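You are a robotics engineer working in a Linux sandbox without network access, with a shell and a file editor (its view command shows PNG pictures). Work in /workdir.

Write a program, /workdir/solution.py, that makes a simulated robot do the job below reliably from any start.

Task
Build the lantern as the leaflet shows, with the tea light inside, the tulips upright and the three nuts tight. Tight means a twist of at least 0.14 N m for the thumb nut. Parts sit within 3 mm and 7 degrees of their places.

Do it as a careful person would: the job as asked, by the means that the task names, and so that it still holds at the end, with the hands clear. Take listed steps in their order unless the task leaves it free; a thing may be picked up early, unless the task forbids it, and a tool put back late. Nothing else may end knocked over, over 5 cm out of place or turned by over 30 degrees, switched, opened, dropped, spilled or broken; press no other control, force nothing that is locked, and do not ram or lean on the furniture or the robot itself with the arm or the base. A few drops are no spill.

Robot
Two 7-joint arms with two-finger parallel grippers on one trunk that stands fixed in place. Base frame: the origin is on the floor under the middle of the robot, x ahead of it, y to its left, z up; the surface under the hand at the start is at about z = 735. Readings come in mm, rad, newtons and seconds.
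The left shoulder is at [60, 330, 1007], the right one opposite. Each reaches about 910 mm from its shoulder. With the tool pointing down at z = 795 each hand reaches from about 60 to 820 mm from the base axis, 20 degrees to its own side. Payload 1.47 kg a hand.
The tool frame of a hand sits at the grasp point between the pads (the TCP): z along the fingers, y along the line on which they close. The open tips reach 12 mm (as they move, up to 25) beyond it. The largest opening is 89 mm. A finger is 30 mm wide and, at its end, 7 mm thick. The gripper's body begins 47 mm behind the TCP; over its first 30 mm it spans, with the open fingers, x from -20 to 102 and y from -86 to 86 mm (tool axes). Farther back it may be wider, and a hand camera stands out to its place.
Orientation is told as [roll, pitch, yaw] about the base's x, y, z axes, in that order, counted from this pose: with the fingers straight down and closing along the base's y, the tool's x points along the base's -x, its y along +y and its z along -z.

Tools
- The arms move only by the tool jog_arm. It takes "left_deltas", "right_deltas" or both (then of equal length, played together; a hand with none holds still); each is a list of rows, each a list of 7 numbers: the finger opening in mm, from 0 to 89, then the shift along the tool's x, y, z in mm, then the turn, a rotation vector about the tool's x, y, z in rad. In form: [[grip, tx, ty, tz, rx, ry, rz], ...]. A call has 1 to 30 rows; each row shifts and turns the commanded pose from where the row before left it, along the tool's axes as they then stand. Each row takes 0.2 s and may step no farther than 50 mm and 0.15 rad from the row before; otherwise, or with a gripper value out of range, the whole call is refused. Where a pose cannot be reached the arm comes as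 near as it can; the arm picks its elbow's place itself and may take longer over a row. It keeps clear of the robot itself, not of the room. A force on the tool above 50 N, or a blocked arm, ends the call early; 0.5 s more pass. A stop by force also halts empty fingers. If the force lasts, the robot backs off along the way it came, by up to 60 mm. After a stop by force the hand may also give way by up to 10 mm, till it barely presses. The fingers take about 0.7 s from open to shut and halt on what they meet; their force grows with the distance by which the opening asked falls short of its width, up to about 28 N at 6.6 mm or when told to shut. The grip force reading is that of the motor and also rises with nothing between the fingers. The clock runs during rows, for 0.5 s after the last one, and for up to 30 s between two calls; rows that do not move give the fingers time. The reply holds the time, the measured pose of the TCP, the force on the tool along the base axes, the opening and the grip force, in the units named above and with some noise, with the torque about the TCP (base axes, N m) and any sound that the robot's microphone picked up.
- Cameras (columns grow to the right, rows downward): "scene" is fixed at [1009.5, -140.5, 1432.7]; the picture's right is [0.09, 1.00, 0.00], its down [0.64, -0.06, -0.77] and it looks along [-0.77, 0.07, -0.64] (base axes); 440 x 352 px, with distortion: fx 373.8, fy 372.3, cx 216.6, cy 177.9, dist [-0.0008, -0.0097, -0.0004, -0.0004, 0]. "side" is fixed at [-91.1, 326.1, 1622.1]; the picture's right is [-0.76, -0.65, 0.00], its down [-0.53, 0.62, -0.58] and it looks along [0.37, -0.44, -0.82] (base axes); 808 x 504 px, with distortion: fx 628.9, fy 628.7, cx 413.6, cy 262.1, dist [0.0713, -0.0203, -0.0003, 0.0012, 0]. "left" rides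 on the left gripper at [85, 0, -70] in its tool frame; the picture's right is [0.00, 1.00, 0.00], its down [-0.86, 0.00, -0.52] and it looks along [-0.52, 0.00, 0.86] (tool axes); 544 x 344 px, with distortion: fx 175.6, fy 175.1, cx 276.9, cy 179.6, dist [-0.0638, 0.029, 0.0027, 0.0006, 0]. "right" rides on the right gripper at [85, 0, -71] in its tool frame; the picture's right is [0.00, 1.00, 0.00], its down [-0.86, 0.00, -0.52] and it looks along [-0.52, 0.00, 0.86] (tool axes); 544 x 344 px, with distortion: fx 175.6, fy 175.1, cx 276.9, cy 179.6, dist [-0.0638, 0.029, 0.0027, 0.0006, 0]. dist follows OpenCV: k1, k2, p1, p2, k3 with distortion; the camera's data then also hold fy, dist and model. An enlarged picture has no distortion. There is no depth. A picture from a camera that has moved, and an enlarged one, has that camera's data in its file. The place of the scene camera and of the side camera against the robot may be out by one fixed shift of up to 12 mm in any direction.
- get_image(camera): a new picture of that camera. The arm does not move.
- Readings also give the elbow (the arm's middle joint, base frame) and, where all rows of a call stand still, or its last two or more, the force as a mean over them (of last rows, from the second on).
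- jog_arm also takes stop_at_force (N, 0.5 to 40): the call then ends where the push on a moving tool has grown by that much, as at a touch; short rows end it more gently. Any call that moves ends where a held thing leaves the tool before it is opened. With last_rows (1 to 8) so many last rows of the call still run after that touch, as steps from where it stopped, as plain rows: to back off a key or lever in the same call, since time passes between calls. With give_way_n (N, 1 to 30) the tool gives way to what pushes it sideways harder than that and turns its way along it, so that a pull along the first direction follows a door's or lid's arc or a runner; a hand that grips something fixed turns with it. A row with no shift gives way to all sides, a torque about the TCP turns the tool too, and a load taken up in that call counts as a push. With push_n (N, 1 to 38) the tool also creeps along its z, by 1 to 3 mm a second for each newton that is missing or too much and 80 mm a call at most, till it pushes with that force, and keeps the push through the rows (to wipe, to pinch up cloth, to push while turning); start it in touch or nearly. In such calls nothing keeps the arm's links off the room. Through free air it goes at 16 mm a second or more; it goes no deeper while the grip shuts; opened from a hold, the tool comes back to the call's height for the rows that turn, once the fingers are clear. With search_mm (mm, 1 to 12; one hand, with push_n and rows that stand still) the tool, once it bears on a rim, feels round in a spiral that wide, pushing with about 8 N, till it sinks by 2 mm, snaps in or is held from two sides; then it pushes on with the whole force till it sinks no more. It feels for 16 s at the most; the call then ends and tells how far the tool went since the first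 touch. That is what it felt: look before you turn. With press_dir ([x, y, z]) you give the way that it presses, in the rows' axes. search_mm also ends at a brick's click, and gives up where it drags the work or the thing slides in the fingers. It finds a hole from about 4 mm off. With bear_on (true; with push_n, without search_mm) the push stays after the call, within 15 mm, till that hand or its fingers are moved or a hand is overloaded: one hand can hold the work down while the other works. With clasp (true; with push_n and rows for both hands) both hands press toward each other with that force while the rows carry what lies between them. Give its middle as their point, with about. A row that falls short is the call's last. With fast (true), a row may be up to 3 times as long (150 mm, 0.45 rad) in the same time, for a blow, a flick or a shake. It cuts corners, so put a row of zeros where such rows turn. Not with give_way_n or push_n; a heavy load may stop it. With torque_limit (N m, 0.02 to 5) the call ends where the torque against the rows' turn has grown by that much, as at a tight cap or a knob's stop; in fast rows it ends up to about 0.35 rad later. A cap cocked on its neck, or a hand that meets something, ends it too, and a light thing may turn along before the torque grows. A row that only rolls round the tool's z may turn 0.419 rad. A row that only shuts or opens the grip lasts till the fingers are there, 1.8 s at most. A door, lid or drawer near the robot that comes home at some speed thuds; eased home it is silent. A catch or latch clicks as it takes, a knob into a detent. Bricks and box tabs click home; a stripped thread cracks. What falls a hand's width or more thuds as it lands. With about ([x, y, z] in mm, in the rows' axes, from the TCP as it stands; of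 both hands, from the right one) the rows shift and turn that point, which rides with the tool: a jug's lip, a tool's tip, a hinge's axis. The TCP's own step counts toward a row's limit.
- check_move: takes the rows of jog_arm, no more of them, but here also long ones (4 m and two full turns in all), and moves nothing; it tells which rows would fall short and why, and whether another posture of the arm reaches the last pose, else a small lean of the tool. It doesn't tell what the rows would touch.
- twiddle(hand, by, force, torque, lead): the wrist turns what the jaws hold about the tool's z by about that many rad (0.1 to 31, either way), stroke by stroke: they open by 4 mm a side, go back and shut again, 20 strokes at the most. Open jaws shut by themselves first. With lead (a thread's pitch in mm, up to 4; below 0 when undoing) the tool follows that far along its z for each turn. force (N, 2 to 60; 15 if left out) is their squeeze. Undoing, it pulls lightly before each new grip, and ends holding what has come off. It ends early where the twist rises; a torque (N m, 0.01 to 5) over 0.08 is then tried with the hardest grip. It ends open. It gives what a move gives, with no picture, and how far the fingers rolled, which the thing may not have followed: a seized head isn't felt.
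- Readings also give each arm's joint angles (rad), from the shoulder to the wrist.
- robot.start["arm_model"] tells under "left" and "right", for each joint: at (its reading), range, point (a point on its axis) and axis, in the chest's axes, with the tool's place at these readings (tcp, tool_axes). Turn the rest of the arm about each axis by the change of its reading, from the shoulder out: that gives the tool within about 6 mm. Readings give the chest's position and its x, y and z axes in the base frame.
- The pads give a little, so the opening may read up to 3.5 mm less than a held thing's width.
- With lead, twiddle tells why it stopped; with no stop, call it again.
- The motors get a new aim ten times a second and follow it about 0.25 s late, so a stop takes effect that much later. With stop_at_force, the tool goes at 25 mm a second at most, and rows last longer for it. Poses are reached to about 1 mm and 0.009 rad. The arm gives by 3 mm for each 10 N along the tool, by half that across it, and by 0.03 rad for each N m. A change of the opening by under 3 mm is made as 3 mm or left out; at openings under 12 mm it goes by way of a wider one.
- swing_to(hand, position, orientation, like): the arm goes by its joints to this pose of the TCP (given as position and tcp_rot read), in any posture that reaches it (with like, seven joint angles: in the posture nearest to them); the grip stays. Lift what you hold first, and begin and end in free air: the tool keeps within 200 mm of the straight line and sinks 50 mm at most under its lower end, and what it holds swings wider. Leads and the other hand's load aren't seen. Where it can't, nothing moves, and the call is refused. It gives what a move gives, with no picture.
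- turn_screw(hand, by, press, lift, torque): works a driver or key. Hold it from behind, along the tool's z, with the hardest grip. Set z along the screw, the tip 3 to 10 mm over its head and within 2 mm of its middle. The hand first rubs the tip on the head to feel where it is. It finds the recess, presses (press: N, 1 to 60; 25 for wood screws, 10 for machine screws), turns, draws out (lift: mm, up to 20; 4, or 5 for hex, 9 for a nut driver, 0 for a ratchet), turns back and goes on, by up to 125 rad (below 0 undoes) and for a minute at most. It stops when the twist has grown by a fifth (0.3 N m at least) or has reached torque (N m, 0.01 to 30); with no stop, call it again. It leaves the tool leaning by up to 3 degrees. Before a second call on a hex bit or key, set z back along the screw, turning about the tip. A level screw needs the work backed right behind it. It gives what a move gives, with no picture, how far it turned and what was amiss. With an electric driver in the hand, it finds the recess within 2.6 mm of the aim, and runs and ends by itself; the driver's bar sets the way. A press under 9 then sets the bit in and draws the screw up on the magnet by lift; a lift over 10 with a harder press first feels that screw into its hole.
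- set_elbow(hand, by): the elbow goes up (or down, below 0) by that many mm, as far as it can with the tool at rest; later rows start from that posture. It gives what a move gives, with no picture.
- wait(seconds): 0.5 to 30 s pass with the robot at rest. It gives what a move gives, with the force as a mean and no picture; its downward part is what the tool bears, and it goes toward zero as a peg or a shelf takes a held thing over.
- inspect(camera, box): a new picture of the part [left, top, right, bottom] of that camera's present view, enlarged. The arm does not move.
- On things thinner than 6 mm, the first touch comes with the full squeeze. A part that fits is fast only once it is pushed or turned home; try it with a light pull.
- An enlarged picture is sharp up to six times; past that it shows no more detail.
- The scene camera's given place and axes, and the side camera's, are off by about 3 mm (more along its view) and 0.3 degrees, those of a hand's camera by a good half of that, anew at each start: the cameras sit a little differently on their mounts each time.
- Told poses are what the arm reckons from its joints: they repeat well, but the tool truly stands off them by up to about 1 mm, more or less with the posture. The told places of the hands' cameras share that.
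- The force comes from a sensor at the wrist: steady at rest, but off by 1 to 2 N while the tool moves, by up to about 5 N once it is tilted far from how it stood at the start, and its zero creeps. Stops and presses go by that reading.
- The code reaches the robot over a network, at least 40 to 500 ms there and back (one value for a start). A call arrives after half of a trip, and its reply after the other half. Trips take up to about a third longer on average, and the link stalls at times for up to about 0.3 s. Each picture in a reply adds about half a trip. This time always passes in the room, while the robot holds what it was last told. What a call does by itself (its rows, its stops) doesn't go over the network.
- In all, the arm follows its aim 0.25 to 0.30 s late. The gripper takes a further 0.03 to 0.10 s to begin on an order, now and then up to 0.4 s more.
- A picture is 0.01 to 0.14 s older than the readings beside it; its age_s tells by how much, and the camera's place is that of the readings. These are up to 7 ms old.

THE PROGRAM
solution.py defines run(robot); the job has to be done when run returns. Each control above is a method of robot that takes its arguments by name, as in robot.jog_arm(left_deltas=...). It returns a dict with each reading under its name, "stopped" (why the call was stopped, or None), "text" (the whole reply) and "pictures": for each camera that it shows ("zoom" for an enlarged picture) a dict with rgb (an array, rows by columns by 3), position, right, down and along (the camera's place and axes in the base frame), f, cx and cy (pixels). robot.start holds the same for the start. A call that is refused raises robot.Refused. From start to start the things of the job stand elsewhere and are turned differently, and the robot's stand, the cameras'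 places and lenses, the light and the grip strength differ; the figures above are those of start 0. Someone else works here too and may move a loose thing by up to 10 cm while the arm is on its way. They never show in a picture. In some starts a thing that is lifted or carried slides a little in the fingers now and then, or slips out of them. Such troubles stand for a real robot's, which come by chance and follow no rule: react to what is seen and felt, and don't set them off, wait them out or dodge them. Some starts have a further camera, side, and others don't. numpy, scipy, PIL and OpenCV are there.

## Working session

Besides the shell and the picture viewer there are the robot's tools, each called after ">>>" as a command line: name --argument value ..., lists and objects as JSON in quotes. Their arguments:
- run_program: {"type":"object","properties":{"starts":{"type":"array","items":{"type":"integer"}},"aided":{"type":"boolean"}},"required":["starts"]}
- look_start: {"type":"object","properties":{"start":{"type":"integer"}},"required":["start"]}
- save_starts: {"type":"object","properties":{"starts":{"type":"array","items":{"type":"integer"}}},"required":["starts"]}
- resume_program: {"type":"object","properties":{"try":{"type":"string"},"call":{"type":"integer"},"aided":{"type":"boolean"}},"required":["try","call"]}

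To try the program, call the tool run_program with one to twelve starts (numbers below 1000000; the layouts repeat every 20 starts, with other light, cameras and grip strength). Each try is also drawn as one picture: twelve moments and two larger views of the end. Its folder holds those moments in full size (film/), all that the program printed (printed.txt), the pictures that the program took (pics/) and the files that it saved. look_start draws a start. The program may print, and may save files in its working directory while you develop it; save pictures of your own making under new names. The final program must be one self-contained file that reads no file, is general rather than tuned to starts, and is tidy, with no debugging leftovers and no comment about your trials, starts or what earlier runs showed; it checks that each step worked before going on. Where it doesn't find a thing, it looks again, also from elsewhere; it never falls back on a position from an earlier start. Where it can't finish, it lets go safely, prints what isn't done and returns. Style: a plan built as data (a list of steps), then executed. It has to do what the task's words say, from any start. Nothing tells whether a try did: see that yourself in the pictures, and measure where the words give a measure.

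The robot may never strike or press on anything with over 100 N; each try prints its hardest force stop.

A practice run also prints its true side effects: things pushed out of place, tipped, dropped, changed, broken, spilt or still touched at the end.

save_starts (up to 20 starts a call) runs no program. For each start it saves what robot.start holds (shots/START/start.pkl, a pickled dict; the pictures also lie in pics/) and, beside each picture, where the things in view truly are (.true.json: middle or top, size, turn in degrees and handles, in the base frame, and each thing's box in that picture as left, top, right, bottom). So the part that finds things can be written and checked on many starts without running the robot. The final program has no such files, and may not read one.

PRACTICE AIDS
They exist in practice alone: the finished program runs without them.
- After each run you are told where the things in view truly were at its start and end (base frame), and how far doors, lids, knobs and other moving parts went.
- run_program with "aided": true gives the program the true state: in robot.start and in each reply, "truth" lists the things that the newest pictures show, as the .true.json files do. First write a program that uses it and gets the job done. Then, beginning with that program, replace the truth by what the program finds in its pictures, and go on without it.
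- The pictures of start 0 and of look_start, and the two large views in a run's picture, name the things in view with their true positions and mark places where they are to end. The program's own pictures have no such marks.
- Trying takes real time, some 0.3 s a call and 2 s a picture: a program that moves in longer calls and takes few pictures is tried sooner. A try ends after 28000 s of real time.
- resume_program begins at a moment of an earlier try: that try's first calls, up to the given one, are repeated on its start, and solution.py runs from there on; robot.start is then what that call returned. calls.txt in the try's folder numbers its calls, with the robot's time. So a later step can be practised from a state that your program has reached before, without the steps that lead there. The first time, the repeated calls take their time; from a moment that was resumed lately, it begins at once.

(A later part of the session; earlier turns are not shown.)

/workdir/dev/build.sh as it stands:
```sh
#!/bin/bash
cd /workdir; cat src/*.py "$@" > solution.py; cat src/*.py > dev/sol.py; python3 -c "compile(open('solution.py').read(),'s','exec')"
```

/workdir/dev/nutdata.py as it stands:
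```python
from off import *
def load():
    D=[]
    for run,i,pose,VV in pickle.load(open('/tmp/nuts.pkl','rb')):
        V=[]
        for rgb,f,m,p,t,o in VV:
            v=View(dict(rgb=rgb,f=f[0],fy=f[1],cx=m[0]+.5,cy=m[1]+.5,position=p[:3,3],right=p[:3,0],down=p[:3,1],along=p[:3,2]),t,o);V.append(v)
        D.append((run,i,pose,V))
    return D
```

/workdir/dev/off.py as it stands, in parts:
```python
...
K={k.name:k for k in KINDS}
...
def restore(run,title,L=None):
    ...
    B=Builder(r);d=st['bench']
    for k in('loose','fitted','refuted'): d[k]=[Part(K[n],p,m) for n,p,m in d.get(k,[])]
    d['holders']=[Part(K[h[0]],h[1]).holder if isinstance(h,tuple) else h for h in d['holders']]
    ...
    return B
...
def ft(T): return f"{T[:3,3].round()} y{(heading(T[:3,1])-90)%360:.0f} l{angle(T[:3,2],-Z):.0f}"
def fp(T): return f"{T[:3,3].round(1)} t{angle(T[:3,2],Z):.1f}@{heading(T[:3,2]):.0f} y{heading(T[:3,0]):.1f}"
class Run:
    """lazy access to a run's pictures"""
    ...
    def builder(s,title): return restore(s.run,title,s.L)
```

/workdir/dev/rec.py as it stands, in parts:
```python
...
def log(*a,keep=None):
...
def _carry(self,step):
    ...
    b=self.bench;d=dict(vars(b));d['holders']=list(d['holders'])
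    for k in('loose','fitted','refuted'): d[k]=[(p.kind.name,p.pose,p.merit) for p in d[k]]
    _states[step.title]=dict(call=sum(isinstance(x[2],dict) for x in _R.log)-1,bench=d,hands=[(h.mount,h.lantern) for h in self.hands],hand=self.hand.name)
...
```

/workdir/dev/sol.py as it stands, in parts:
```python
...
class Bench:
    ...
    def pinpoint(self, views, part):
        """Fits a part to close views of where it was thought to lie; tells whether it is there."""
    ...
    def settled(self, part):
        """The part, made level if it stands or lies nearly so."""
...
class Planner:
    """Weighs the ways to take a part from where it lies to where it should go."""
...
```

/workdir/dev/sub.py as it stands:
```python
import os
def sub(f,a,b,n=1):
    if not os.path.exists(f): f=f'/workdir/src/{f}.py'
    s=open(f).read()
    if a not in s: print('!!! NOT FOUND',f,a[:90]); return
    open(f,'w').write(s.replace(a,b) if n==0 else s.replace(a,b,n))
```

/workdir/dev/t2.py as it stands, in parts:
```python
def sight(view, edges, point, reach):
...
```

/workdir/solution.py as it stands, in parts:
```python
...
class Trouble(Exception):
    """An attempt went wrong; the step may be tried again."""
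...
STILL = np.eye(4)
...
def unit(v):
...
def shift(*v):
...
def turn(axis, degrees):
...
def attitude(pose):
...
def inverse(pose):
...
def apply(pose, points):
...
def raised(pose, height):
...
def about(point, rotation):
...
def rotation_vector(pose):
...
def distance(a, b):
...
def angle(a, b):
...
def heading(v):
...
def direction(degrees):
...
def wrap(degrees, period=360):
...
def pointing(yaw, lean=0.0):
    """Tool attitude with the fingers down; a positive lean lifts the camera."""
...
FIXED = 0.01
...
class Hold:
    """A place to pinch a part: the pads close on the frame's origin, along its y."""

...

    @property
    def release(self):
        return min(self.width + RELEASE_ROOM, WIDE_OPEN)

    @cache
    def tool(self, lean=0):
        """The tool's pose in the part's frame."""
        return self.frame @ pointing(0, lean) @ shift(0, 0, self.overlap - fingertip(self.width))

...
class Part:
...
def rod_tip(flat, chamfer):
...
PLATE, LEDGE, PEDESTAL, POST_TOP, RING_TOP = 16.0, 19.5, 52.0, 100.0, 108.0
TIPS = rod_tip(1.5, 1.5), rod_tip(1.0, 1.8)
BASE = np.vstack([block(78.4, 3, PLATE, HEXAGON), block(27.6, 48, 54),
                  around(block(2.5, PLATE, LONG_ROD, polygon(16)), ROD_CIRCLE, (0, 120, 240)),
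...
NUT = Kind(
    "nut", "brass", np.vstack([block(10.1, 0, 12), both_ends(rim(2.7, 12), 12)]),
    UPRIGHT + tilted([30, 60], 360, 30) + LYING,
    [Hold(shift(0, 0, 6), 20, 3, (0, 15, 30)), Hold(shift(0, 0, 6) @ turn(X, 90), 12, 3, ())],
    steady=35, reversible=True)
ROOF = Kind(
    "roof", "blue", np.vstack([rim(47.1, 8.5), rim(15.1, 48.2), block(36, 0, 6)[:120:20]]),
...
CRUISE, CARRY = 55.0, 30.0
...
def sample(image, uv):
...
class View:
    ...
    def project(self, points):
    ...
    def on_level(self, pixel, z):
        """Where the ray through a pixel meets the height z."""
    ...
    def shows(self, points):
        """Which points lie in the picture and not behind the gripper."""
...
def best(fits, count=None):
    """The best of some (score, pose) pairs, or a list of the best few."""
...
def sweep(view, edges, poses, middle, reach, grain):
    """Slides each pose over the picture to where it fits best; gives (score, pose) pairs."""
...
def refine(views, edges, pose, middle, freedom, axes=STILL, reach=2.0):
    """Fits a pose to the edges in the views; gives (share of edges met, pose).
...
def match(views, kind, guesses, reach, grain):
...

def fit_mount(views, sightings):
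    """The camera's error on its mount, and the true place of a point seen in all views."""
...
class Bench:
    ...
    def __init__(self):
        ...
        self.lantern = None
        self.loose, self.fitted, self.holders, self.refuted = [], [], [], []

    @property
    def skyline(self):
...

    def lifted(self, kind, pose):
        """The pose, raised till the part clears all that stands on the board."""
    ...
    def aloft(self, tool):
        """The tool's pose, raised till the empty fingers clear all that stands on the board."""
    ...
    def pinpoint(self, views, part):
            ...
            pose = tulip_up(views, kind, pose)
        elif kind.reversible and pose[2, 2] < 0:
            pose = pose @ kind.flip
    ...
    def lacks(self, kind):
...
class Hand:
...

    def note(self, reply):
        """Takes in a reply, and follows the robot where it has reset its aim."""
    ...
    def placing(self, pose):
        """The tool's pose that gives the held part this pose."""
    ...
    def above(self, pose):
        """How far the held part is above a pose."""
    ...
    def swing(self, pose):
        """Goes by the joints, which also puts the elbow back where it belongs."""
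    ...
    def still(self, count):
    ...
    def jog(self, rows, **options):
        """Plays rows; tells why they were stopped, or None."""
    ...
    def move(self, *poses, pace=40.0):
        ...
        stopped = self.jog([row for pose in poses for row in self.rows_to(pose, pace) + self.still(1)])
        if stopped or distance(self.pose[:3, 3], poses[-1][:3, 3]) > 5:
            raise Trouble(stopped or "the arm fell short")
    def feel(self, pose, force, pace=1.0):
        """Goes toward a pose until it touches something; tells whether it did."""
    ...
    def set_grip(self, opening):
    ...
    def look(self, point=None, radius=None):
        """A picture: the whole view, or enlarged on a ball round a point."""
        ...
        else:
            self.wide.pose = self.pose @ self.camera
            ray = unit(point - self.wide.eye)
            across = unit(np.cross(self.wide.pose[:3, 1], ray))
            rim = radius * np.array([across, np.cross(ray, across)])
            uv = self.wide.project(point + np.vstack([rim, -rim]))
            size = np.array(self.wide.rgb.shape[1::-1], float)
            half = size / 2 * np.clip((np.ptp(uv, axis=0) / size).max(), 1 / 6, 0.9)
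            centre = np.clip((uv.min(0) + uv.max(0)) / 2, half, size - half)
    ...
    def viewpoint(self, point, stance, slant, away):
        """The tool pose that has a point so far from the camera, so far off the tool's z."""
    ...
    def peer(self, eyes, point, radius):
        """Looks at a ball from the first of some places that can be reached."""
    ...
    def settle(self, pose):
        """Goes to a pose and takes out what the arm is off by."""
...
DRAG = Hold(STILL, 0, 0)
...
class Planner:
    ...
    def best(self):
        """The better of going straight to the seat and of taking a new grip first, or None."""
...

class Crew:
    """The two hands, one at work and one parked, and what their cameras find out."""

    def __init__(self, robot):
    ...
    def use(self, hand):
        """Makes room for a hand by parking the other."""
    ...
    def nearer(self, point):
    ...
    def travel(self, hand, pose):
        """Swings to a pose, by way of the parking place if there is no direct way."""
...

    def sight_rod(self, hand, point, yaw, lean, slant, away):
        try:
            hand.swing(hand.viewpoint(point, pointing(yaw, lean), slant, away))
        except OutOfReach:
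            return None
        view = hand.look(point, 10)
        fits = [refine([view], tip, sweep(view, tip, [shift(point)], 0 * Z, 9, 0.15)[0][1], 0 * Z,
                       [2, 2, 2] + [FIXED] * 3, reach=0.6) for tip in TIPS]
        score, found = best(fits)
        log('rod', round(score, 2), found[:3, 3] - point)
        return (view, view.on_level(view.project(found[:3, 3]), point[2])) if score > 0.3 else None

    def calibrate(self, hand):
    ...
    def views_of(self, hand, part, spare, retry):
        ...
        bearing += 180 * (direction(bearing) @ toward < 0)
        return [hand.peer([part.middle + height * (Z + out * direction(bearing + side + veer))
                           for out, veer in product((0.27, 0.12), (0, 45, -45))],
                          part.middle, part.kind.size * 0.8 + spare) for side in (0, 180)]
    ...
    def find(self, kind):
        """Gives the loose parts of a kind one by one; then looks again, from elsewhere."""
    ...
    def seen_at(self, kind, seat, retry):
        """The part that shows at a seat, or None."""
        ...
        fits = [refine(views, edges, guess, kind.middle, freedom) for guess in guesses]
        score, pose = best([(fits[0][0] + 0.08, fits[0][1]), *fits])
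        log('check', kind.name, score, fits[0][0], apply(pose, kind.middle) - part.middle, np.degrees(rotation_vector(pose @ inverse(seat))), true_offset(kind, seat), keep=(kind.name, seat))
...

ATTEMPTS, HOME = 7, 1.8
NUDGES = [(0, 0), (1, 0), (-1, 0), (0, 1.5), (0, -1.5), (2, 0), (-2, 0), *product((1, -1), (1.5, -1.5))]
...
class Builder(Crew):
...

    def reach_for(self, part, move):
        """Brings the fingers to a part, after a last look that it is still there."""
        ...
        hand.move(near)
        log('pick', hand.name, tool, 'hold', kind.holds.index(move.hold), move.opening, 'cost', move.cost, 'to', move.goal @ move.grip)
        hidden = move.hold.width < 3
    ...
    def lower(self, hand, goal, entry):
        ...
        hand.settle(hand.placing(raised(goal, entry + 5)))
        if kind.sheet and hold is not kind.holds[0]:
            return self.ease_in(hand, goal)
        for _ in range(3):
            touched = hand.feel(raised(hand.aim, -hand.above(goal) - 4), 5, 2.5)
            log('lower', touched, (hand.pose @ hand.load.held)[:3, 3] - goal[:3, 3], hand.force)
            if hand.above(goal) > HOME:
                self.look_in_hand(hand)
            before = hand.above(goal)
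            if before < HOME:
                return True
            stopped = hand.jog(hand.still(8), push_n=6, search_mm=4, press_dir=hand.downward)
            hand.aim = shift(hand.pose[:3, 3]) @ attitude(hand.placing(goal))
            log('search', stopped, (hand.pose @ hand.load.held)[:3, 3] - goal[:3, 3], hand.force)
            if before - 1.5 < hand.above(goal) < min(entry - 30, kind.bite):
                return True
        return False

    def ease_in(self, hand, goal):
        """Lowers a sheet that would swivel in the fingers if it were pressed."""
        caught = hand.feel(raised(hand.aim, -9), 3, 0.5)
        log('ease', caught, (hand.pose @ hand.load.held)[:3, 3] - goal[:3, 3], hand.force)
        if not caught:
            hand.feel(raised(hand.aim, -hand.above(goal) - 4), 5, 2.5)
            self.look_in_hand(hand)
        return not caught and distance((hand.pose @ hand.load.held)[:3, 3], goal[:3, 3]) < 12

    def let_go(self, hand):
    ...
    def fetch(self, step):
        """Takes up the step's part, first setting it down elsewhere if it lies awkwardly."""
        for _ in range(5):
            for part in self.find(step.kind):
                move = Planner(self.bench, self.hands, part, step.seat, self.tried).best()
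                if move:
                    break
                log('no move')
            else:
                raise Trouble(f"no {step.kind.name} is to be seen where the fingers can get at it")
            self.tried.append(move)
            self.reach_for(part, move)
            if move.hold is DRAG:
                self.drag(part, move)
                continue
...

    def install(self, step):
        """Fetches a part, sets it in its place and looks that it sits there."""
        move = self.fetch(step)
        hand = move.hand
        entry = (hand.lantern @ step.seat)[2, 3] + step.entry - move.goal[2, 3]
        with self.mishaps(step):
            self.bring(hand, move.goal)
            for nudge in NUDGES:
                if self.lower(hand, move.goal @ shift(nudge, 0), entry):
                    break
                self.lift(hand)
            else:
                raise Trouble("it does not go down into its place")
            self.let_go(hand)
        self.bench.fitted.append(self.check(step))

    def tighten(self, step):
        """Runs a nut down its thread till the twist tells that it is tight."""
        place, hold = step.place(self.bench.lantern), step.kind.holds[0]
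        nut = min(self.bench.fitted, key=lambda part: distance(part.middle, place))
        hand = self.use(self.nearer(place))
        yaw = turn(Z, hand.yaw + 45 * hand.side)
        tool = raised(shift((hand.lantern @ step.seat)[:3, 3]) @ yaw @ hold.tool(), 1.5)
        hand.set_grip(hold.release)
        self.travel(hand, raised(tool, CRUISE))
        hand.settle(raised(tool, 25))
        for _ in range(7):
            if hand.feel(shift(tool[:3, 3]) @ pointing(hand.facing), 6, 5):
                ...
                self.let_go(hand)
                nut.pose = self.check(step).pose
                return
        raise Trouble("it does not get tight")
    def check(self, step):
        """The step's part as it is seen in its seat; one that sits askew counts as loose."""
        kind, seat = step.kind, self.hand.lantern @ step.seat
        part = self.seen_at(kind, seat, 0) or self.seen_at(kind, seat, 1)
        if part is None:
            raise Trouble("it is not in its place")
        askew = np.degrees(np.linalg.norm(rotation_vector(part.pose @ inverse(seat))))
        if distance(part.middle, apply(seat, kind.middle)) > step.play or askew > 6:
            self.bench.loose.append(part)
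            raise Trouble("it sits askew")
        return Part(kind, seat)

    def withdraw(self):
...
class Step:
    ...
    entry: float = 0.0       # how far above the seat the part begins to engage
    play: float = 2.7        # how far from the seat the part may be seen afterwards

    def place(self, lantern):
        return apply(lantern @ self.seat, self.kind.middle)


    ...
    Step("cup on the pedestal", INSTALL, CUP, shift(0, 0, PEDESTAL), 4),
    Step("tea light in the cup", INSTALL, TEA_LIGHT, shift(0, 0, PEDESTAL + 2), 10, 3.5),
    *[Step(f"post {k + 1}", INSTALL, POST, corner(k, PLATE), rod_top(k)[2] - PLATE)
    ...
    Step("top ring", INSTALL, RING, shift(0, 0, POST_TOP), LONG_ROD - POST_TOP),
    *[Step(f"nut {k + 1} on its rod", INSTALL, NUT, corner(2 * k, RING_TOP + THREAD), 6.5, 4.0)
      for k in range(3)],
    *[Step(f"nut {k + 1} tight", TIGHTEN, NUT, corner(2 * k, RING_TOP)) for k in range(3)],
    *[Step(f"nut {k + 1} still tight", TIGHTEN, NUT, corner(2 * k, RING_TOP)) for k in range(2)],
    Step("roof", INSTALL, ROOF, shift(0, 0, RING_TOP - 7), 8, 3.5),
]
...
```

```bash
cd /workdir; cp -r src /tmp/src_016; cat > /tmp/e.py <<'E'
from sub import sub
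# --- nut
sub('15_kinds','''    [Hold(shift(0, 0, 6), 20, 3, (0, 15, 30)), Hold(shift(0, 0, 6) @ turn(X, 90), 12, 3, ())],
    steady=35, reversible=True)''','''    [Hold(shift(0, 0, 6), 20, 3, (0, 15, 30)),
     *[Hold(shift(0, 0, 6) @ turn(X, quarter), 12, 3, ()) for quarter in (90, -90)]],
    steady=35)''')
sub('15_kinds','''TIPS = rod_tip(1.5, 1.5), rod_tip(1.0, 1.8)
''','''TIPS = [rod_tip(1.5, 1.5), rod_tip(1.0, 1.8)]
NUT_TOP = np.vstack([rim(10.1, 0), rim(2.7, 0)])
''')
sub('20_vision','''def fit_mount(views''','''def countersink_down(views, pose):
    """A nut's pose, turned so that the countersink, where the thread starts, is at its foot."""
    def countersunk(pose):
        signs = []
        for view in views:
            circles = [apply(pose, rim(radius, 0)[:, :3]) for radius in (3.25, 4.5)]
            inner, outer = sample(view.rgb, view.project(circles)) + 5
            contrast = np.median(np.linalg.norm(inner - outer, axis=1)) / outer.mean()
            facing = unit(pose[:3, 3] - view.eye) @ pose[:3, 2]
            signs.append(max(facing, 0) * (contrast - 0.3))
        return sum(signs)

    return max(pose, pose @ NUT.flip, key=countersunk)


def fit_shift(centre, points, views, sightings):
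    """The small shift and turn that bring the points to where they show, or None."""
    eyes = np.array([view.eye for view in views])
    rays = unit(sightings - eyes)

    def change(x):
        return shift(x[:3]) @ about(centre, turn(Z, x[3]))

    def errors(x):
        misses = np.cross(rays, apply(change(x), points) - eyes)
        return np.r_[misses.ravel() / 0.2, x / [2, 2, 1, 1.2]]

    fit = least_squares(errors, np.zeros(4))
    log('register', len(points), fit.x, abs(fit.fun[:-4]).max() * 0.2)
    return change(fit.x) if abs(fit.fun).max() < 3.5 else None


def fit_mount(views''')
sub('25_bench','''        elif kind.reversible and pose[2, 2] < 0:''','''        elif kind is NUT:
            pose = countersink_down(views, pose)
        elif kind.reversible and pose[2, 2] < 0:''')
# --- seated parts live in the lantern's frame
sub('25_bench','''        self.loose, self.fitted, self.holders, self.refuted = [], [], [], []

''','''        self.seated = []     # in the lantern's frame
        self.loose, self.holders, self.refuted = [], [], []

    @property
    def fitted(self):
        return [Part(part.kind, self.lantern @ part.pose) for part in self.seated]

    @property
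    def landmarks(self):
        """(point, possible shapes) for the tip of each long rod, or for the nut on it."""
        tops = [apply(part.pose, NUT.height * Z) for part in self.seated if part.kind is NUT]
        tips = [tip for tip in map(rod_top, (0, 2, 4))
                if all(distance(tip, top) > NUT.height for top in tops)]
        return [(tip, TIPS) for tip in tips] + [(top, [NUT_TOP]) for top in tops]

''')
sub('25_bench','''    def lifted(self, kind, pose):''','''    def seat(self, part):
        """Notes a part as fitted, in the stead of any that was noted there."""
        self.seated = [other for other in self.seated if other.kind is not part.kind
                       or distance(other.middle, part.middle) > 20] + [part]

    def lifted(self, kind, pose):''')
# --- hand
sub('30_hand','''    def note(self, reply):''','''    @property
    def field(self):
        """The camera's field of view as the hand stands."""
        view = self.wide
        view.pose, view.tool, view.opening = self.pose @ self.camera, self.pose, self.opening
        return view

    def note(self, reply):''')
sub('30_hand','''            self.wide.pose = self.pose @ self.camera
            ray = unit(point - self.wide.eye)
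            across = unit(np.cross(self.wide.pose[:3, 1], ray))
            rim = radius * np.array([across, np.cross(ray, across)])
            uv = self.wide.project(point + np.vstack([rim, -rim]))
            size = np.array(self.wide.rgb.shape[1::-1], float)
''','''            field = self.field
            ray = unit(point - field.eye)
            across = unit(np.cross(field.pose[:3, 1], ray))
            spokes = radius * np.array([across, np.cross(ray, across)])
            uv = field.project(point + np.vstack([spokes, -spokes]))
            size = np.array(field.rgb.shape[1::-1], float)
''')
sub('30_hand','poses[-1][:3, 3]) > 5:','poses[-1][:3, 3]) > 8:')
# --- crew
sub('45_crew','''    def sight_rod(self, hand, point, yaw, lean, slant, away):
        try:
            hand.swing(hand.viewpoint(point, pointing(yaw, lean), slant, away))
        except OutOfReach:
            return None
        view = hand.look(point, 10)
        fits = [refine([view], tip, sweep(view, tip, [shift(point)], 0 * Z, 9, 0.15)[0][1], 0 * Z,
                       [2, 2, 2] + [FIXED] * 3, reach=0.6) for tip in TIPS]
        score, found = best(fits)
        log('rod', round(score, 2), found[:3, 3] - point)
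        return (view, view.on_level(view.project(found[:3, 3]), point[2])) if score > 0.3 else None
''','''    def sight(self, hand, point, shapes):
        """Finds a small, round shape near a point: (view, where it shows), or None."""
        view, fits = hand.look(point, 18), []
        for edges in shapes:
            _, pose = best(sweep(view, edges, [shift(point)], 0 * Z, 9, 0.15))
            fits.append(refine([view], edges, pose, 0 * Z, [2, 2, 2] + [FIXED] * 3, reach=0.6))
        score, found = best(fits)
        log('rod', round(score, 2), found[:3, 3] - point)
        return (view, view.on_level(view.project(found[:3, 3]), point[2])) if score > 0.3 else None

    def sight_rod(self, hand, point, yaw, lean, slant, away):
        try:
            hand.swing(hand.viewpoint(point, pointing(yaw, lean), slant, away))
        except OutOfReach:
            return None
        return self.sight(hand, point, TIPS)

    def register(self, hand):
        """Sees where the lantern, which has play in its jig, stands now; gives the change."""
        marks = [(apply(hand.lantern, point), shapes) for point, shapes in self.bench.landmarks]
        found = [(point, self.sight(hand, point, shapes)) for point, shapes in marks
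                 if hand.field.shows(point + rim(7, 0)[:, :3]).all()]
        found = [(point, *sighting) for point, sighting in found if sighting]
        change = fit_shift(hand.lantern[:3, 3], *zip(*found)) if len(found) > 1 else None
        if change is None:
            return STILL
        hand.lantern = self.bench.lantern = change @ hand.lantern
        return change
''')
sub('45_crew','''        return [hand.peer([part.middle + height * (Z + out * direction(bearing + side + veer))
                           for out, veer in product((0.27, 0.12), (0, 45, -45))],''','''        slopes = [0.55] * (part.kind is NUT and abs(part.pose[2, 2]) < 0.4) + [0.27, 0.12]
        return [hand.peer([part.middle + height * (Z + out * direction(bearing + side + veer))
                           for out, veer in product(slopes, (0, 45, -45))],''')
sub('45_crew','''        score, pose = best([(fits[0][0] + 0.08, fits[0][1]), *fits])''','''        score, pose = best([(fits[0][0] + BENEFIT_OF_DOUBT, fits[0][1]), *fits])''')
sub('45_crew','''

class Crew:''','''BENEFIT_OF_DOUBT = 0.08


class Crew:''')
# --- builder
sub('50_build','ATTEMPTS, HOME = 7, 1.8','ATTEMPTS, HOME = 7, 3.0')
sub('50_build',"'hold', kind.holds.index(move.hold), move.opening","'hold', (kind.holds + [DRAG]).index(move.hold), move.opening")
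sub('50_build','''        if kind.sheet and hold is not kind.holds[0]:
            return self.ease_in(hand, goal)
        for _ in range(3):
            touched = hand.feel(raised(hand.aim, -hand.above(goal) - 4), 5, 2.5)
            log('lower', touched, (hand.pose @ hand.load.held)[:3, 3] - goal[:3, 3], hand.force)
            if hand.above(goal) > HOME:
                self.look_in_hand(hand)
            before = hand.above(goal)
            if before < HOME:
                return True
            stopped = hand.jog(hand.still(8), push_n=6, search_mm=4, press_dir=hand.downward)
            hand.aim = shift(hand.pose[:3, 3]) @ attitude(hand.placing(goal))
            log('search', stopped, (hand.pose @ hand.load.held)[:3, 3] - goal[:3, 3], hand.force)
            if before - 1.5 < hand.above(goal) < min(entry - 30, kind.bite):
                return True
        return False

    def ease_in(self, hand, goal):
        """Lowers a sheet that would swivel in the fingers if it were pressed."""
        caught = hand.feel(raised(hand.aim, -9), 3, 0.5)
        log('ease', caught, (hand.pose @ hand.load.held)[:3, 3] - goal[:3, 3], hand.force)
        if not caught:
            hand.feel(raised(hand.aim, -hand.above(goal) - 4), 5, 2.5)
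            self.look_in_hand(hand)
        return not caught and distance((hand.pose @ hand.load.held)[:3, 3], goal[:3, 3]) < 12
''','''        caught = kind.sheet and hand.feel(raised(hand.aim, -9), 3, 0.5)
        if kind.sheet and hold is not kind.holds[0]:
            return not caught and self.ease_in(hand, goal)
        if caught:
            log('caught', (hand.pose @ hand.load.held)[:3, 3] - goal[:3, 3], hand.force)
            self.feel_round(hand, goal)
        for near_enough in (HOME, HOME + 1.5, HOME + 2):
            hand.feel(raised(hand.aim, -hand.above(goal) - 4), 5, 2.5)
            log('lower', bool(hand.reading['stopped']), (hand.pose @ hand.load.held)[:3, 3] - goal[:3, 3], hand.force)
            if hand.above(goal) > near_enough:
                self.look_in_hand(hand)
            before = hand.above(goal)
            if before < near_enough:
                return True
            self.feel_round(hand, goal)
            if before - 1.5 < hand.above(goal) < min(entry - 30, kind.bite):
                return True
        return hand.above(goal) < near_enough

    def feel_round(self, hand, goal):
        hand.jog(hand.still(8), push_n=6, search_mm=4, press_dir=hand.downward)
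        hand.aim = shift(hand.pose[:3, 3]) @ attitude(hand.placing(goal))
        log('search', hand.reading['stopped'], (hand.pose @ hand.load.held)[:3, 3] - goal[:3, 3], hand.force)

    def ease_in(self, hand, goal):
        """Lowers a sheet that would swivel in the fingers if it were pressed."""
        hand.feel(raised(hand.aim, -hand.above(goal) - 4), 5, 2.5)
        log('ease', (hand.pose @ hand.load.held)[:3, 3] - goal[:3, 3], hand.force)
        self.look_in_hand(hand)
        return distance((hand.pose @ hand.load.held)[:3, 3], goal[:3, 3]) < 12
''')
sub('50_build','''        """Takes up the step's part, first setting it down elsewhere if it lies awkwardly."""
        for _ in range(5):
            for part in self.find(step.kind):
                move =''','''        """Takes up the step's part, first setting it down elsewhere if it lies awkwardly.

        Gives the move that is to take it to its seat, or None if it is there already.
        """
        for _ in range(6):
            for part in self.find(step.kind):
                if step.is_met_by(part, self.bench.lantern):
                    self.bench.loose.remove(part)
                    return None
                move =''')
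sub('50_build','''            self.tried.append(move)
            self.reach_for(part, move)''','''            self.tried.append(move)
            if move.fitting:
                move = self.take_aim(part, move)
            self.reach_for(part, move)''')
sub('50_build','''    def reach_for(self, part, move):''','''    def take_aim(self, part, move):
        """The move, corrected by a look at the lantern from where the hand will come down."""
        hand = self.use(move.hand)
        self.travel(hand, self.bench.aloft(self.bench.lifted(part.kind, move.goal) @ move.grip))
        return replace(move, goal=self.register(hand) @ move.goal)

    def reach_for(self, part, move):''')
sub('50_build','''        move = self.fetch(step)
        hand = move.hand
        entry = (hand.lantern @ step.seat)[2, 3] + step.entry - move.goal[2, 3]
        with self.mishaps(step):
            self.bring(hand, move.goal)
            for nudge in NUDGES:
                if self.lower(hand, move.goal @ shift(nudge, 0), entry):
                    break
                self.lift(hand)
            else:
                raise Trouble("it does not go down into its place")
            self.let_go(hand)
        self.bench.fitted.append(self.check(step))
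''','''        move = self.fetch(step)
        if move:
            with self.mishaps(step):
                self.insert(step, move.hand, move.goal)
            self.check(step)
        self.bench.seat(Part(step.kind, step.seat))
''')
sub('50_build','''    def install(self, step):''','''    def insert(self, step, hand, goal):
        entry = (hand.lantern @ step.seat)[2, 3] + step.entry - goal[2, 3]
        self.bring(hand, goal)
        for nudge in NUDGES:
            if self.lower(hand, goal @ shift(nudge, 0), entry):
                self.let_go(hand)
                return
            self.lift(hand)
        raise Trouble("it does not go down into its place")

    def install(self, step):''')
sub('50_build','''        place, hold = step.place(self.bench.lantern), step.kind.holds[0]
        nut = min(self.bench.fitted, key=lambda part: distance(part.middle, place))
        hand = self.use(self.nearer(place))
        yaw = turn(Z, hand.yaw + 45 * hand.side)
        tool = raised(shift((hand.lantern @ step.seat)[:3, 3]) @ yaw @ hold.tool(), 1.5)
        hand.set_grip(hold.release)
        self.travel(hand, raised(tool, CRUISE))
        hand.settle(raised(tool, 25))
        for _ in range(7):''','''        hand, hold = self.use(self.nearer((self.bench.lantern @ step.seat)[:3, 3])), NUT.holds[0]
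        yaw = turn(Z, hand.yaw + 45 * hand.side)
        tool = raised(shift((hand.lantern @ step.seat)[:3, 3]) @ yaw @ hold.tool(), 1.5)
        self.travel(hand, raised(tool, CRUISE))
        tool = self.register(hand) @ tool
        hand.set_grip(hold.release)
        hand.settle(raised(tool, 25))
        for _ in range(5):''')
sub('50_build','''                nut.pose = self.check(step).pose
''','''                self.check(step)
                self.bench.seat(Part(NUT, step.seat))
''')
sub('50_build','''        """The step's part as it is seen in its seat; one that sits askew counts as loose."""
        kind, seat = step.kind, self.hand.lantern @ step.seat
        part = self.seen_at(kind, seat, 0) or self.seen_at(kind, seat, 1)
        if part is None:
            raise Trouble("it is not in its place")
        askew = np.degrees(np.linalg.norm(rotation_vector(part.pose @ inverse(seat))))
        if distance(part.middle, apply(seat, kind.middle)) > step.play or askew > 6:
            self.bench.loose.append(part)
            raise Trouble("it sits askew")
        return Part(kind, seat)
''','''        """Looks that the step's part is in its seat; one that sits askew counts as loose."""
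        hand = self.hand
        for retry in range(3):
            part = self.seen_at(step.kind, hand.lantern @ step.seat, retry)
            if part and step.is_met_by(part, hand.lantern):
                return
            self.register(hand)
        if part and self.bench.lacks(step.kind):
            self.bench.loose.append(part)
        raise Trouble("it sits askew" if part else "it is not in its place")
''')
sub('60_plan','''    play: float = 2.7        # how far from the seat the part may be seen afterwards

    def place(self, lantern):
        return apply(lantern @ self.seat, self.kind.middle)
''','''    play: float = 5.0        # how far above or below the seat the part may be seen afterwards

    def is_met_by(self, part, lantern):
        off = inverse(lantern @ self.seat) @ part.pose
        x, y, z = apply(off, self.kind.middle) - self.kind.middle
        tilt = wrap(angle(off[:3, 2], Z), 180)
        yaw = wrap(heading(off[:3, 0]), self.kind.period or 1)
        return np.hypot(x, y) < 3 and abs(z) < self.play and np.hypot(tilt, yaw) < 6
''')
sub('60_plan','PEDESTAL + 2), 10, 3.5)','PEDESTAL + 2), 10)')
sub('60_plan','6.5, 4.0)','6.5, 3.5)')
sub('60_plan','''    *[Step(f"nut {k + 1} tight", TIGHTEN, NUT, corner(2 * k, RING_TOP)) for k in range(3)],
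    *[Step(f"nut {k + 1} still tight", TIGHTEN, NUT, corner(2 * k, RING_TOP)) for k in range(2)],
''','''    *[Step(f"nut {k + 1} tight", TIGHTEN, NUT, corner(2 * k, RING_TOP), play=3.5)
      for k in range(3)],
''')
sub('60_plan','RING_TOP - 7), 8, 3.5)','RING_TOP - 7), 8)')
sub('/workdir/dev/rec.py',"for k in('loose','fitted','refuted')","for k in('loose','seated','refuted')")
sub('/workdir/dev/off.py',"""    for k in('loose','fitted','refuted'): d[k]=[Part(K[n],p,m) for n,p,m in d.get(k,[])]""","""    if 'fitted' in d: d['seated']=[(n,inverse(d['lantern'])@p,m) for n,p,m in d.pop('fitted')]
    for k in('loose','seated','refuted'): d[k]=[Part(K[n],p,m) for n,p,m in d.get(k,[])]""")
E
dev/py /tmp/e.py; dev/build.sh dev/rec.py; python3 dev/names.py solution.py; grep -n "fitted" src/*.py | cut -c1-140; grep -h " check roof\| check nut" runs/016_start{6,9,11,12,14,15,18}/out.txt | cut -c5-75 | sort | awk '{printf "%s | ", $0; if (NR%2==0) print ""}' | sed 's/check //g' | tail -22
```

```text
undefined _R in log
undefined _R in true_offset
undefined _R in scene_zoom
undefined _R in _carry
unused ['SLOT', 'THREAD', 'TIGHTEN', 'corner', 'scene_zoom', 'side']
unused methods []
src/25_bench.py:14:    def fitted(self):
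src/25_bench.py:28:        return max([self.top + LONG_ROD] + [part.points[:, 2].max() for part in self.fitted])
src/25_bench.py:31:        """Notes a part as fitted, in the stead of any that was noted there."""
src/25_bench.py:149:        self.discount(views, [other for other in self.loose + self.fitted if other.upright
src/25_bench.py:191:        self.discount(views, self.fitted)
src/25_bench.py:213:                and not any(other.contains(part.middle) for other in self.fitted))
src/25_bench.py:216:        return sum(part.kind is kind for part in self.loose + self.fitted) < KINDS[kind]
src/25_bench.py:237:                            *(other.points for other in others + self.fitted if other is not part),
src/45_crew.py:145:        if not bench.fitted and len(views) == 5:
nut 0.64 0.56 [0.4 -0.4 0.3] [0.4 -0.1 0.0]  | nut 0.65 0.57 [-0.1 0.3 -0.6] [0.1 0.2 -0.0]  | 
nut 0.65 0.57 [-0.3 -0.1 1.1] [0.3 0.7 -0.0]  | nut 0.65 0.57 [-0.7 -0.3 0.1] [-0.2 -0.1 -0.0]  | 
nut 0.65 0.57 [0.1 -0.2 1.2] [0.0 0.4 -0.0]  | nut 0.65 0.57 [0.1 -0.5 -0.2] [0.5 -0.1 -0.0]  | 
nut 0.66 0.58 [-0.1 -0.4 -0.0] [0.6 0.5 -0.0]  | nut 0.66 0.58 [-0.2 -0.3 1.3] [0.3 -0.0 -0.0]  | 
nut 0.66 0.58 [-0.3 0.1 -0.0] [0.8 -0.1 -0.0]  | nut 0.66 0.58 [0.1 -0.3 0.6] [-0.3 0.7 -0.0]  | 
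nut 0.66 0.58 [0.2 -0.1 0.7] [-0.4 0.2 -0.0]  | nut 0.66 0.58 [0.5 -1.0 0.3] [0.6 0.2 0.0]  | 
nut 0.66 0.58 [0.5 -1.0 0.4] [0.4 -0.2 0.0]  | nut 0.67 0.59 [-0.0 0.2 -0.3] [0.7 -0.1 0.0]  | 
nut 0.67 0.59 [-0.2 0.1 0.1] [0.3 0.1 -0.0]  | nut 0.67 0.59 [-0.4 -0.3 1.7] [0.4 0.3 0.0]  | 
nut 0.67 0.59 [-0.5 -0.9 0.9] [-0.2 -0.5 0.0]  | nut 0.67 0.59 [-0.6 -0.3 0.2] [0.8 -0.1 -0.0]  | 
nut 0.67 0.59 [0.3 0.1 0.3] [-0.2 -0.4 -0.0]  | nut 0.68 0.60 [-0.3 0.2 -0.4] [0.0 0.1 0.0]  | 
nut 0.68 0.60 [-0.5 -0.5 0.2] [0.5 -0.2 0.0]  | nut 0.68 0.60 [0.1 0.4 0.4] [0.4 0.1 0.0]  | 
nut 0.69 0.61 [-0.1 -0.2 -0.4] [0.8 -0.1 -0.0]  | nut 0.69 0.61 [-0.1 0.4 -0.2] [0.2 -0.3 -0.0]  | 
nut 0.69 0.61 [0.0 0.2 0.1] [0.1 -0.1 -0.0]  | nut 0.69 0.61 [0.1 0.2 -0.2] [-0.3 -0.4 -0.0]  | 
nut 0.69 0.61 [0.3 0.1 0.5] [-0.6 0.5 0.0]  | nut 0.70 0.62 [-0.1 0.6 -0.9] [0.1 0.1 0.0]  | 
nut 0.70 0.62 [-0.7 0.6 0.6] [0.4 -0.3 -0.0]  | nut 0.71 0.63 [-0.3 0.1 0.3] [-0.0 0.4 0.0]  | 
nut 0.71 0.63 [-0.7 0.2 0.2] [0.3 -0.3 0.0]  | nut 0.72 0.64 [-0.2 0.2 -0.5] [0.1 0.1 0.0]  | 
nut 0.72 0.64 [-0.3 -0.0 -0.5] [-0.3 -0.4 0.0]  | nut 0.72 0.64 [-0.4 -0.3 1.9] [0.5 0.4 0.0]  | 
nut 0.73 0.65 [-0.2 0.3 -0.6] [0.4 0.2 0.0]  | nut 0.75 0.67 [-0.4 0.6 0.3] [0.5 -0.2 -0.0]  | 
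roof 0.66 0.58 [0.9 0.4 0.0] [0.2 -0.0 0.0] (true [2.0 0.8 1.5] 0 | roof 0.70 0.62 [-0.5 0.5 0.2] [-0.0 0.1 0.0] (true [1.0 1.2 2.0]  | 
roof 0.73 0.65 [1.5 0.7 -0.6] [0.3 -0.1 -0.0] (true [1.2 -0.5 2.8 | roof 0.76 0.68 [0.8 -0.2 0.1] [0.4 -0.1 0.0] (true [0.7 0.2 0.0]  | 
roof 0.76 0.68 [1.1 0.9 -0.3] [0.4 -0.1 0.0] (true [1.0 0.4 1.4]  | roof 0.78 0.70 [0.1 0.1 0.5] [0.5 -0.1 -0.0] (true [0.3 0.3 1.9]  | 
roof 0.79 0.71 [0.8 0.3 0.1] [0.2 0.0 -0.0] (true [0.2 -0.1 1.2]  | 
```

```bash
cd /workdir; cat > /tmp/e.py <<'E'
from sub import sub
sub('50_build','''                self.check(step)
                self.bench.seat(Part(NUT, step.seat))
''','''                self.bench.seat(Part(NUT, step.seat))
                self.check(step)
''')
sub('50_build','''        for retry in range(3):
            part = self.seen_at(step.kind, hand.lantern @ step.seat, retry)
            if part and step.is_met_by(part, hand.lantern):
                return
            self.register(hand)
''','''        for retry in (0, 1):
            if retry:
                self.register(hand)
            part = self.seen_at(step.kind, hand.lantern @ step.seat, retry)
            if part and step.is_met_by(part, hand.lantern):
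                return
''')
E
dev/py /tmp/e.py
cat > dev/final.py <<'E'
import glob,re,sys
src=''.join(open(f).read() for f in sorted(glob.glob('/workdir/src/*.py')))
out=[l for l in src.split('\n') if not re.match(r'\s*log\(',l) and not l.endswith('#DEV')]
s='\n'.join(out);compile(s,'s','exec')
open(sys.argv[1] if len(sys.argv)>1 else '/workdir/solution.py','w').write(s)
for i,l in enumerate(out):
    if len(l)>100: print(i+1,len(l),l)
print(len(out),'lines')
E
python3 dev/final.py /tmp/final.py; python3 dev/names.py /tmp/final.py; python3 -m pyflakes --version; python3 -m pycodestyle --version
```

```text
836 112         return raised(pose, max(0, self.skyline + max(CARRY, kind.bite) - apply(pose, kind.points)[:, 2].min()))
881 104             alike = [(likeness(outline, view.project(apply(pose, kind.shell))), pose) for pose in poses]
886 102                 fits.append(best((share * score, pose) for share, (score, pose) in zip(shares, slid)))
996 101                     poses += [pose for clue in clues[:5] for pose in self.search(views, *clue, kind)]
1047 103         steps = [np.arange(part.kind.size + 5 - half, half - part.kind.size, 20) for half in self.half]
1185 101         count = int(np.ceil(max(np.linalg.norm(step[:3, 3]) / pace, np.linalg.norm(spin) / 0.13, 1)))
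1204 103         stopped = self.jog([row for pose in poses for row in self.rows_to(pose, pace) + self.still(1)])
1426 102         outlooks = [self.outlook(spot, bearing) if kind.sheet else 0 for bearing in range(0, 360, 30)]
1465 101 CALIBRATION = [(0, 0, 0, 150), (0, 0, 28, 170), (0, 0, 10, 260), (0, 30, 15, 170), (0, -20, 18, 220),
1491 107         return min(self.hands, key=lambda hand: distance(hand.shoulder, point) - 120 * (hand is self.hand))
1522 104             spot = view.on_level(cv2.minEnclosingCircle(outline)[0], self.bench.top + PLATE) - PLATE * Z
1524 108                 fits += sweep(view, BASE, [shift(spot) @ yaw for yaw in turned(120, 2)], PLATE * Z, 25, 1.0)
1564 102             sightings += filter(None, [self.sight_rod(hand, tip, hand.yaw + roll * hand.side, *rest)])
1573 104         found = [(top, self.sight_rod(hand, top, hand.yaw + 45 * hand.side, 0, 0, 150)) for top in tops]
1574 105         told, seen = np.array([(top, sighting[1]) for top, sighting in found if sighting]).swapaxes(0, 1)
1575 113         spin = np.mean([wrap(heading(a) - heading(b)) for a, b in zip(seen - seen.mean(0), told - told.mean(0))])
1668 104 NUDGES = [(0, 0), (1, 0), (-1, 0), (0, 1.5), (0, -1.5), (2, 0), (-2, 0), *product((1, -1), (1.5, -1.5))]
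1965 lines
unused ['SLOT', 'THREAD', 'TIGHTEN', 'corner', 'run', 'side']
unused methods ['force']
python3.13: No module named pyflakes
python3.13: No module named pycodestyle
```

```bash
cd /workdir
cat > /tmp/p.py <<'E'
PLAN=[s for s in PLAN if s.title.startswith(('find','cup')) or 'on its rod' in s.title]
E
dev/build.sh dev/rec.py /tmp/p.py
```

```text
(no output)
```

>>> run_program --starts '[13,16]' --aided true

```text
start 13: the program crashed; ended at 261 s after 158 calls; force stops 0; side effects: none; picture: runs/017_start13/film.png
truly, at the start (base frame, mm): candle cup middle [367.0, -143.0, 753.0], turned -164.0 degrees; tea light middle [294.0, -19.0, 757.0], turned -92.0 degrees; corner post middle [330.0, 128.0, 789.0], turned -90.0 degrees; corner post middle [350.0, 178.0, 789.0], turned -90.0 degrees; corner post middle [415.0, 128.0, 789.0], turned -90.0 degrees; corner post middle [435.0, 178.0, 789.0], turned -90.0 degrees; corner post middle [500.0, 128.0, 789.0], turned -90.0 degrees; corner post middle [520.0, 178.0, 789.0], turned -90.0 degrees; blue tulip panel middle [336.0, 248.0, 786.0], turned -90.0 degrees; yellow tulip panel middle [356.0, 328.0, 786.0], turned -90.0 degrees; blue tulip panel middle [441.0, 328.0, 786.0], turned -90.0 degrees; yellow tulip panel middle [421.0, 248.0, 786.0], turned -90.0 degrees; blue tulip panel middle [506.0, 248.0, 786.0], turned -90.0 degrees; yellow tulip panel middle [526.0, 328.0, 786.0], turned -90.0 degrees; top ring middle [476.0, -214.0, 751.0], turned 92.0 degrees; lantern roof middle [496.0, -418.0, 769.0], turned -4.0 degrees
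truly, at the end (base frame, mm): candle cup middle [471.0, -2.0, 805.0], turned -134.0 degrees; tea light middle [294.0, -19.0, 757.0], turned -92.0 degrees; corner post middle [330.0, 128.0, 789.0], turned -90.0 degrees; corner post middle [350.0, 178.0, 789.0], turned -90.0 degrees; corner post middle [415.0, 128.0, 789.0], turned -90.0 degrees; corner post middle [435.0, 178.0, 789.0], turned -90.0 degrees; corner post middle [500.0, 128.0, 789.0], turned -90.0 degrees; corner post middle [520.0, 178.0, 789.0], turned -90.0 degrees; blue tulip panel middle [336.0, 248.0, 786.0], turned -90.0 degrees; yellow tulip panel middle [356.0, 328.0, 786.0], turned -90.0 degrees; blue tulip panel middle [441.0, 328.0, 786.0], turned -90.0 degrees; yellow tulip panel middle [421.0, 248.0, 786.0], turned -90.0 degrees; blue tulip panel middle [506.0, 248.0, 786.0], turned -90.0 degrees; yellow tulip panel middle [526.0, 328.0, 786.0], turned -90.0 degrees; top ring middle [476.0, -214.0, 751.0], turned 92.0 degrees; lantern roof middle [496.0, -418.0, 769.0], turned -4.0 degrees
Traceback (most recent call last):
  File "solution.py", line 2043, in run
    try: _run(R)
         ~~~~^^^
  File "solution.py", line 1986, in run
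    undone = list(dropwhile(builder.carry_out, PLAN))
  File "solution.py", line 2038, in _carry
    return _co(self,step)
  File "solution.py", line 1923, in carry_out
    step.action(self, step)
    ~~~~~~~~~~~^^^^^^^^^^^^
  File "solution.py", line 1846, in install
    move = self.fetch(step)
  File "solution.py", line 1811, in fetch
    for part in self.find(step.kind):
                ~~~~~~~~~^^^^^^^^^^^
  File "solution.py", line 1653, in find
    if self.measure(part):
       ~~~~~~~~~~~~^^^^^^
  File "solution.py", line 1636, in measure
    views = self.views_of(self.use(self.nearer(expected)), part, 20, self.surveys - 1)
  File "solution.py", line 1627, in views_of
    slopes = [0.55] * (part.kind is NUT and abs(part.pose[2, 2]) < 0.4) + [0.27, 0.12]
             ~~~~~~~^~~~~~~~~~~~~~~~~~~~~~~~~~~~~~~~~~~~~~~~~~~~~~~~~~~
TypeError: can't multiply sequence by non-int of type 'numpy.bool'

start 16: the program crashed; ended at 230 s after 156 calls; force stops 0; side effects: none; picture: runs/017_start16/film.png
truly, at the start (base frame, mm): candle cup middle [380.0, -152.0, 753.0], turned -90.0 degrees; tea light middle [345.0, -30.0, 757.0], turned 87.0 degrees; corner post middle [380.0, 128.0, 789.0], turned -90.0 degrees; corner post middle [400.0, 178.0, 789.0], turned -90.0 degrees; corner post middle [465.0, 128.0, 789.0], turned -90.0 degrees; corner post middle [485.0, 178.0, 789.0], turned -90.0 degrees; corner post middle [550.0, 128.0, 789.0], turned -90.0 degrees; corner post middle [570.0, 178.0, 789.0], turned -90.0 degrees; blue tulip panel middle [386.0, 248.0, 786.0], turned -90.0 degrees; yellow tulip panel middle [406.0, 328.0, 786.0], turned -90.0 degrees; blue tulip panel middle [491.0, 328.0, 786.0], turned -90.0 degrees; yellow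 tulip panel middle [471.0, 248.0, 786.0], turned -90.0 degrees; blue tulip panel middle [556.0, 248.0, 786.0], turned -90.0 degrees; yellow tulip panel middle [576.0, 328.0, 786.0], turned -90.0 degrees; top ring middle [530.0, -197.0, 751.0], turned -90.0 degrees; lantern roof middle [522.0, -428.0, 767.0], turned -39.0 degrees
truly, at the end (base frame, mm): candle cup middle [521.0, -2.0, 805.0], turned -60.0 degrees; tea light middle [345.0, -30.0, 757.0], turned 87.0 degrees; corner post middle [380.0, 128.0, 789.0], turned -90.0 degrees; corner post middle [400.0, 178.0, 789.0], turned -90.0 degrees; corner post middle [465.0, 128.0, 789.0], turned -90.0 degrees; corner post middle [485.0, 178.0, 789.0], turned -90.0 degrees; corner post middle [550.0, 128.0, 789.0], turned -90.0 degrees; corner post middle [570.0, 178.0, 789.0], turned -90.0 degrees; blue tulip panel middle [386.0, 248.0, 786.0], turned -90.0 degrees; yellow tulip panel middle [406.0, 328.0, 786.0], turned -90.0 degrees; blue tulip panel middle [491.0, 328.0, 786.0], turned -90.0 degrees; yellow tulip panel middle [471.0, 248.0, 786.0], turned -90.0 degrees; blue tulip panel middle [556.0, 248.0, 786.0], turned -90.0 degrees; yellow tulip panel middle [576.0, 328.0, 786.0], turned -90.0 degrees; top ring middle [530.0, -197.0, 751.0], turned -90.0 degrees; lantern roof middle [522.0, -428.0, 767.0], turned -39.0 degrees
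Traceback (most recent call last):
  File "solution.py", line 2043, in run
    try: _run(R)
         ~~~~^^^
  File "solution.py", line 1986, in run
    undone = list(dropwhile(builder.carry_out, PLAN))
  File "solution.py", line 2038, in _carry
    return _co(self,step)
  File "solution.py", line 1923, in carry_out
    step.action(self, step)
    ~~~~~~~~~~~^^^^^^^^^^^^
  File "solution.py", line 1846, in install
    move = self.fetch(step)
  File "solution.py", line 1811, in fetch
    for part in self.find(step.kind):
                ~~~~~~~~~^^^^^^^^^^^
  File "solution.py", line 1653, in find
    if self.measure(part):
       ~~~~~~~~~~~~^^^^^^
  File "solution.py", line 1636, in measure
    views = self.views_of(self.use(self.nearer(expected)), part, 20, self.surveys - 1)
  File "solution.py", line 1627, in views_of
    slopes = [0.55] * (part.kind is NUT and abs(part.pose[2, 2]) < 0.4) + [0.27, 0.12]
             ~~~~~~~^~~~~~~~~~~~~~~~~~~~~~~~~~~~~~~~~~~~~~~~~~~~~~~~~~~
TypeError: can't multiply sequence by non-int of type 'numpy.bool'
```

```bash
cd /workdir; cat > /tmp/e.py <<'E'
from sub import sub
sub('45_crew','''        slopes = [0.55] * (part.kind is NUT and abs(part.pose[2, 2]) < 0.4) + [0.27, 0.12]
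''','''        on_its_side = part.kind is NUT and abs(part.pose[2, 2]) < 0.4
        slopes = (0.55, 0.27) if on_its_side else (0.27, 0.12)
''')
E
dev/py /tmp/e.py; dev/build.sh dev/rec.py /tmp/p.py; for s in 13 16; do awk '/== cup/{f=1} f' runs/017_start$s/out.txt | cut -c1-170; done
cat > /tmp/a.py <<'E'
from nutdata import *
D=load()
print([ (n,round(countersink_down(V,p)[2,2],1)) for n,(r,i,p,V) in enumerate(D) if countersink_down(V,p) is not p and n not in(0,3,24,25,77)])
R=Run('016_start13');B=R.builder('nut 2 on its rod');run,i,p,V=D[35]
part=min(B.bench.loose,key=lambda q:distance(q.middle,p[:3,3]));print(B.bench.pinpoint(V,part),fp(part.pose))
step=[s for s in PLAN if s.title=='nut 2 on its rod'][0]
for k in range(4):
    t=time.time();m=Planner(B.bench,B.hands,part,step.seat,[]).best()
    print(m.hand.name,m.fitting,round(m.cost,1),(NUT.holds+[DRAG]).index(m.hold),ft(m.origin@m.grip),'->',ft(m.goal@m.grip),fp(m.goal),round(time.time()-t,1))
    if m.fitting: break
    part.pose=B.bench.settled(Part(NUT,m.goal)).pose
E
timeout 500 dev/py /tmp/a.py
```

```text
116 == cup on the pedestal 164
122 measure cup 0.66 0.89 <[366.9 -143.4 746.6] tilt0.1@53 yaw-0.0> moved [0.8 -0.5 -0.7] (true [0.1 0.4 0.4] 0)
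125 rod 0.84 [0.2 0.1 1.5]
127 rod 0.73 [0.2 -0.2 0.1]
129 rod 0.69 [0.1 0.1 0.0]
129 register 3 [0.2 -0.2 -0.1 0.0] 0.10
132 pick right <[366.9 -143.4 773.7] yaw240 lean0/-0> hold 0 65.80 cost 1.96 to <[469.8 -2.2 825.3] yaw270 lean0/-0>
134 last look 0.72 1.00 [-0.2 -0.0 0.2]
136 grip 44.50 [-0.3 -0.2 0.1] [0.3 -0.0 0.0]
141 in hand 0.67 [-0.0 0.2 -0.8] [0.0 -0.0 -0.1] 44.50 (true [0.4 -0.0 0.7] 0)
148 lower True [0.4 0.3 1.1] [-0.4 -0.2 0.1]
158 check cup 0.63 0.55 [0.1 -0.2 1.1] [-0.1 -0.1 0.0] (true [1.2 0.2 0.8] 0)
158 == nut 1 on its rod 261
158 cpu 62.97
116 == cup on the pedestal 140
122 measure cup 0.54 0.87 <[381.1 -150.9 747.0] tilt1.4@49 yaw-0.0> moved [1.3 0.4 0.7] (true [-1.2 -1.3 -0.0] 0)
125 rod 0.85 [-0.0 0.3 1.4]
127 rod 0.72 [-0.2 0.2 -0.1]
129 rod 0.68 [-0.2 -0.1 -0.1]
129 register 3 [-0.1 0.0 -0.1 -0.1] 0.04
132 pick right <[381.2 -150.7 774.1] yaw240 lean0/-0> hold 0 65.80 cost 1.97 to <[520.8 -0.6 825.4] yaw270 lean-0/-0>
134 last look 0.67 1.00 [-0.1 -0.3 -0.3]
136 grip 46.10 [0.0 0.1 0.0] [0.4 -0.4 -0.1]
141 in hand 0.65 [-0.5 0.6 0.1] [-0.1 -0.0 -0.1] 46.10 (true [0.2 -1.7 0.3] 0)
146 lower True [0.7 0.1 1.0] [-0.1 0.0 0.3]
156 check cup 0.48 0.40 [0.3 0.1 -1.5] [0.0 1.5 0.0] (true [0.2 -1.4 0.7] 0)
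156 == nut 1 on its rod 230
156 cpu 56.20
[(13, np.float64(0.0)), (17, np.float64(-0.0)), (18, np.float64(-1.0)), (19, np.float64(-0.0)), (35, np.float64(-1.0)), (47, np.float64(-0.0)), (48, np.float64(-1.0)), (60, np.float64(-0.0))]Traceback (most recent call last):
  File "/tmp/a.py", line 5, in <module>
    part=min(B.bench.loose,key=lambda q:distance(q.middle,p[:3,3]));print(B.bench.pinpoint(V,part),fp(part.pose))
                                                                          ~~~~~~~~~~~~~~~~^^^^^^^^
  File "/workdir/dev/sol.py", line 968, in pinpoint
    log('measure', kind.name, score, share, pose, 'moved', found.middle - part.middle, true_offset(kind, found.pose), keep=(kind.name, part.pose, pose))
                                                                                       ^^^^^^^^^^^
NameError: name 'true_offset' is not defined
```

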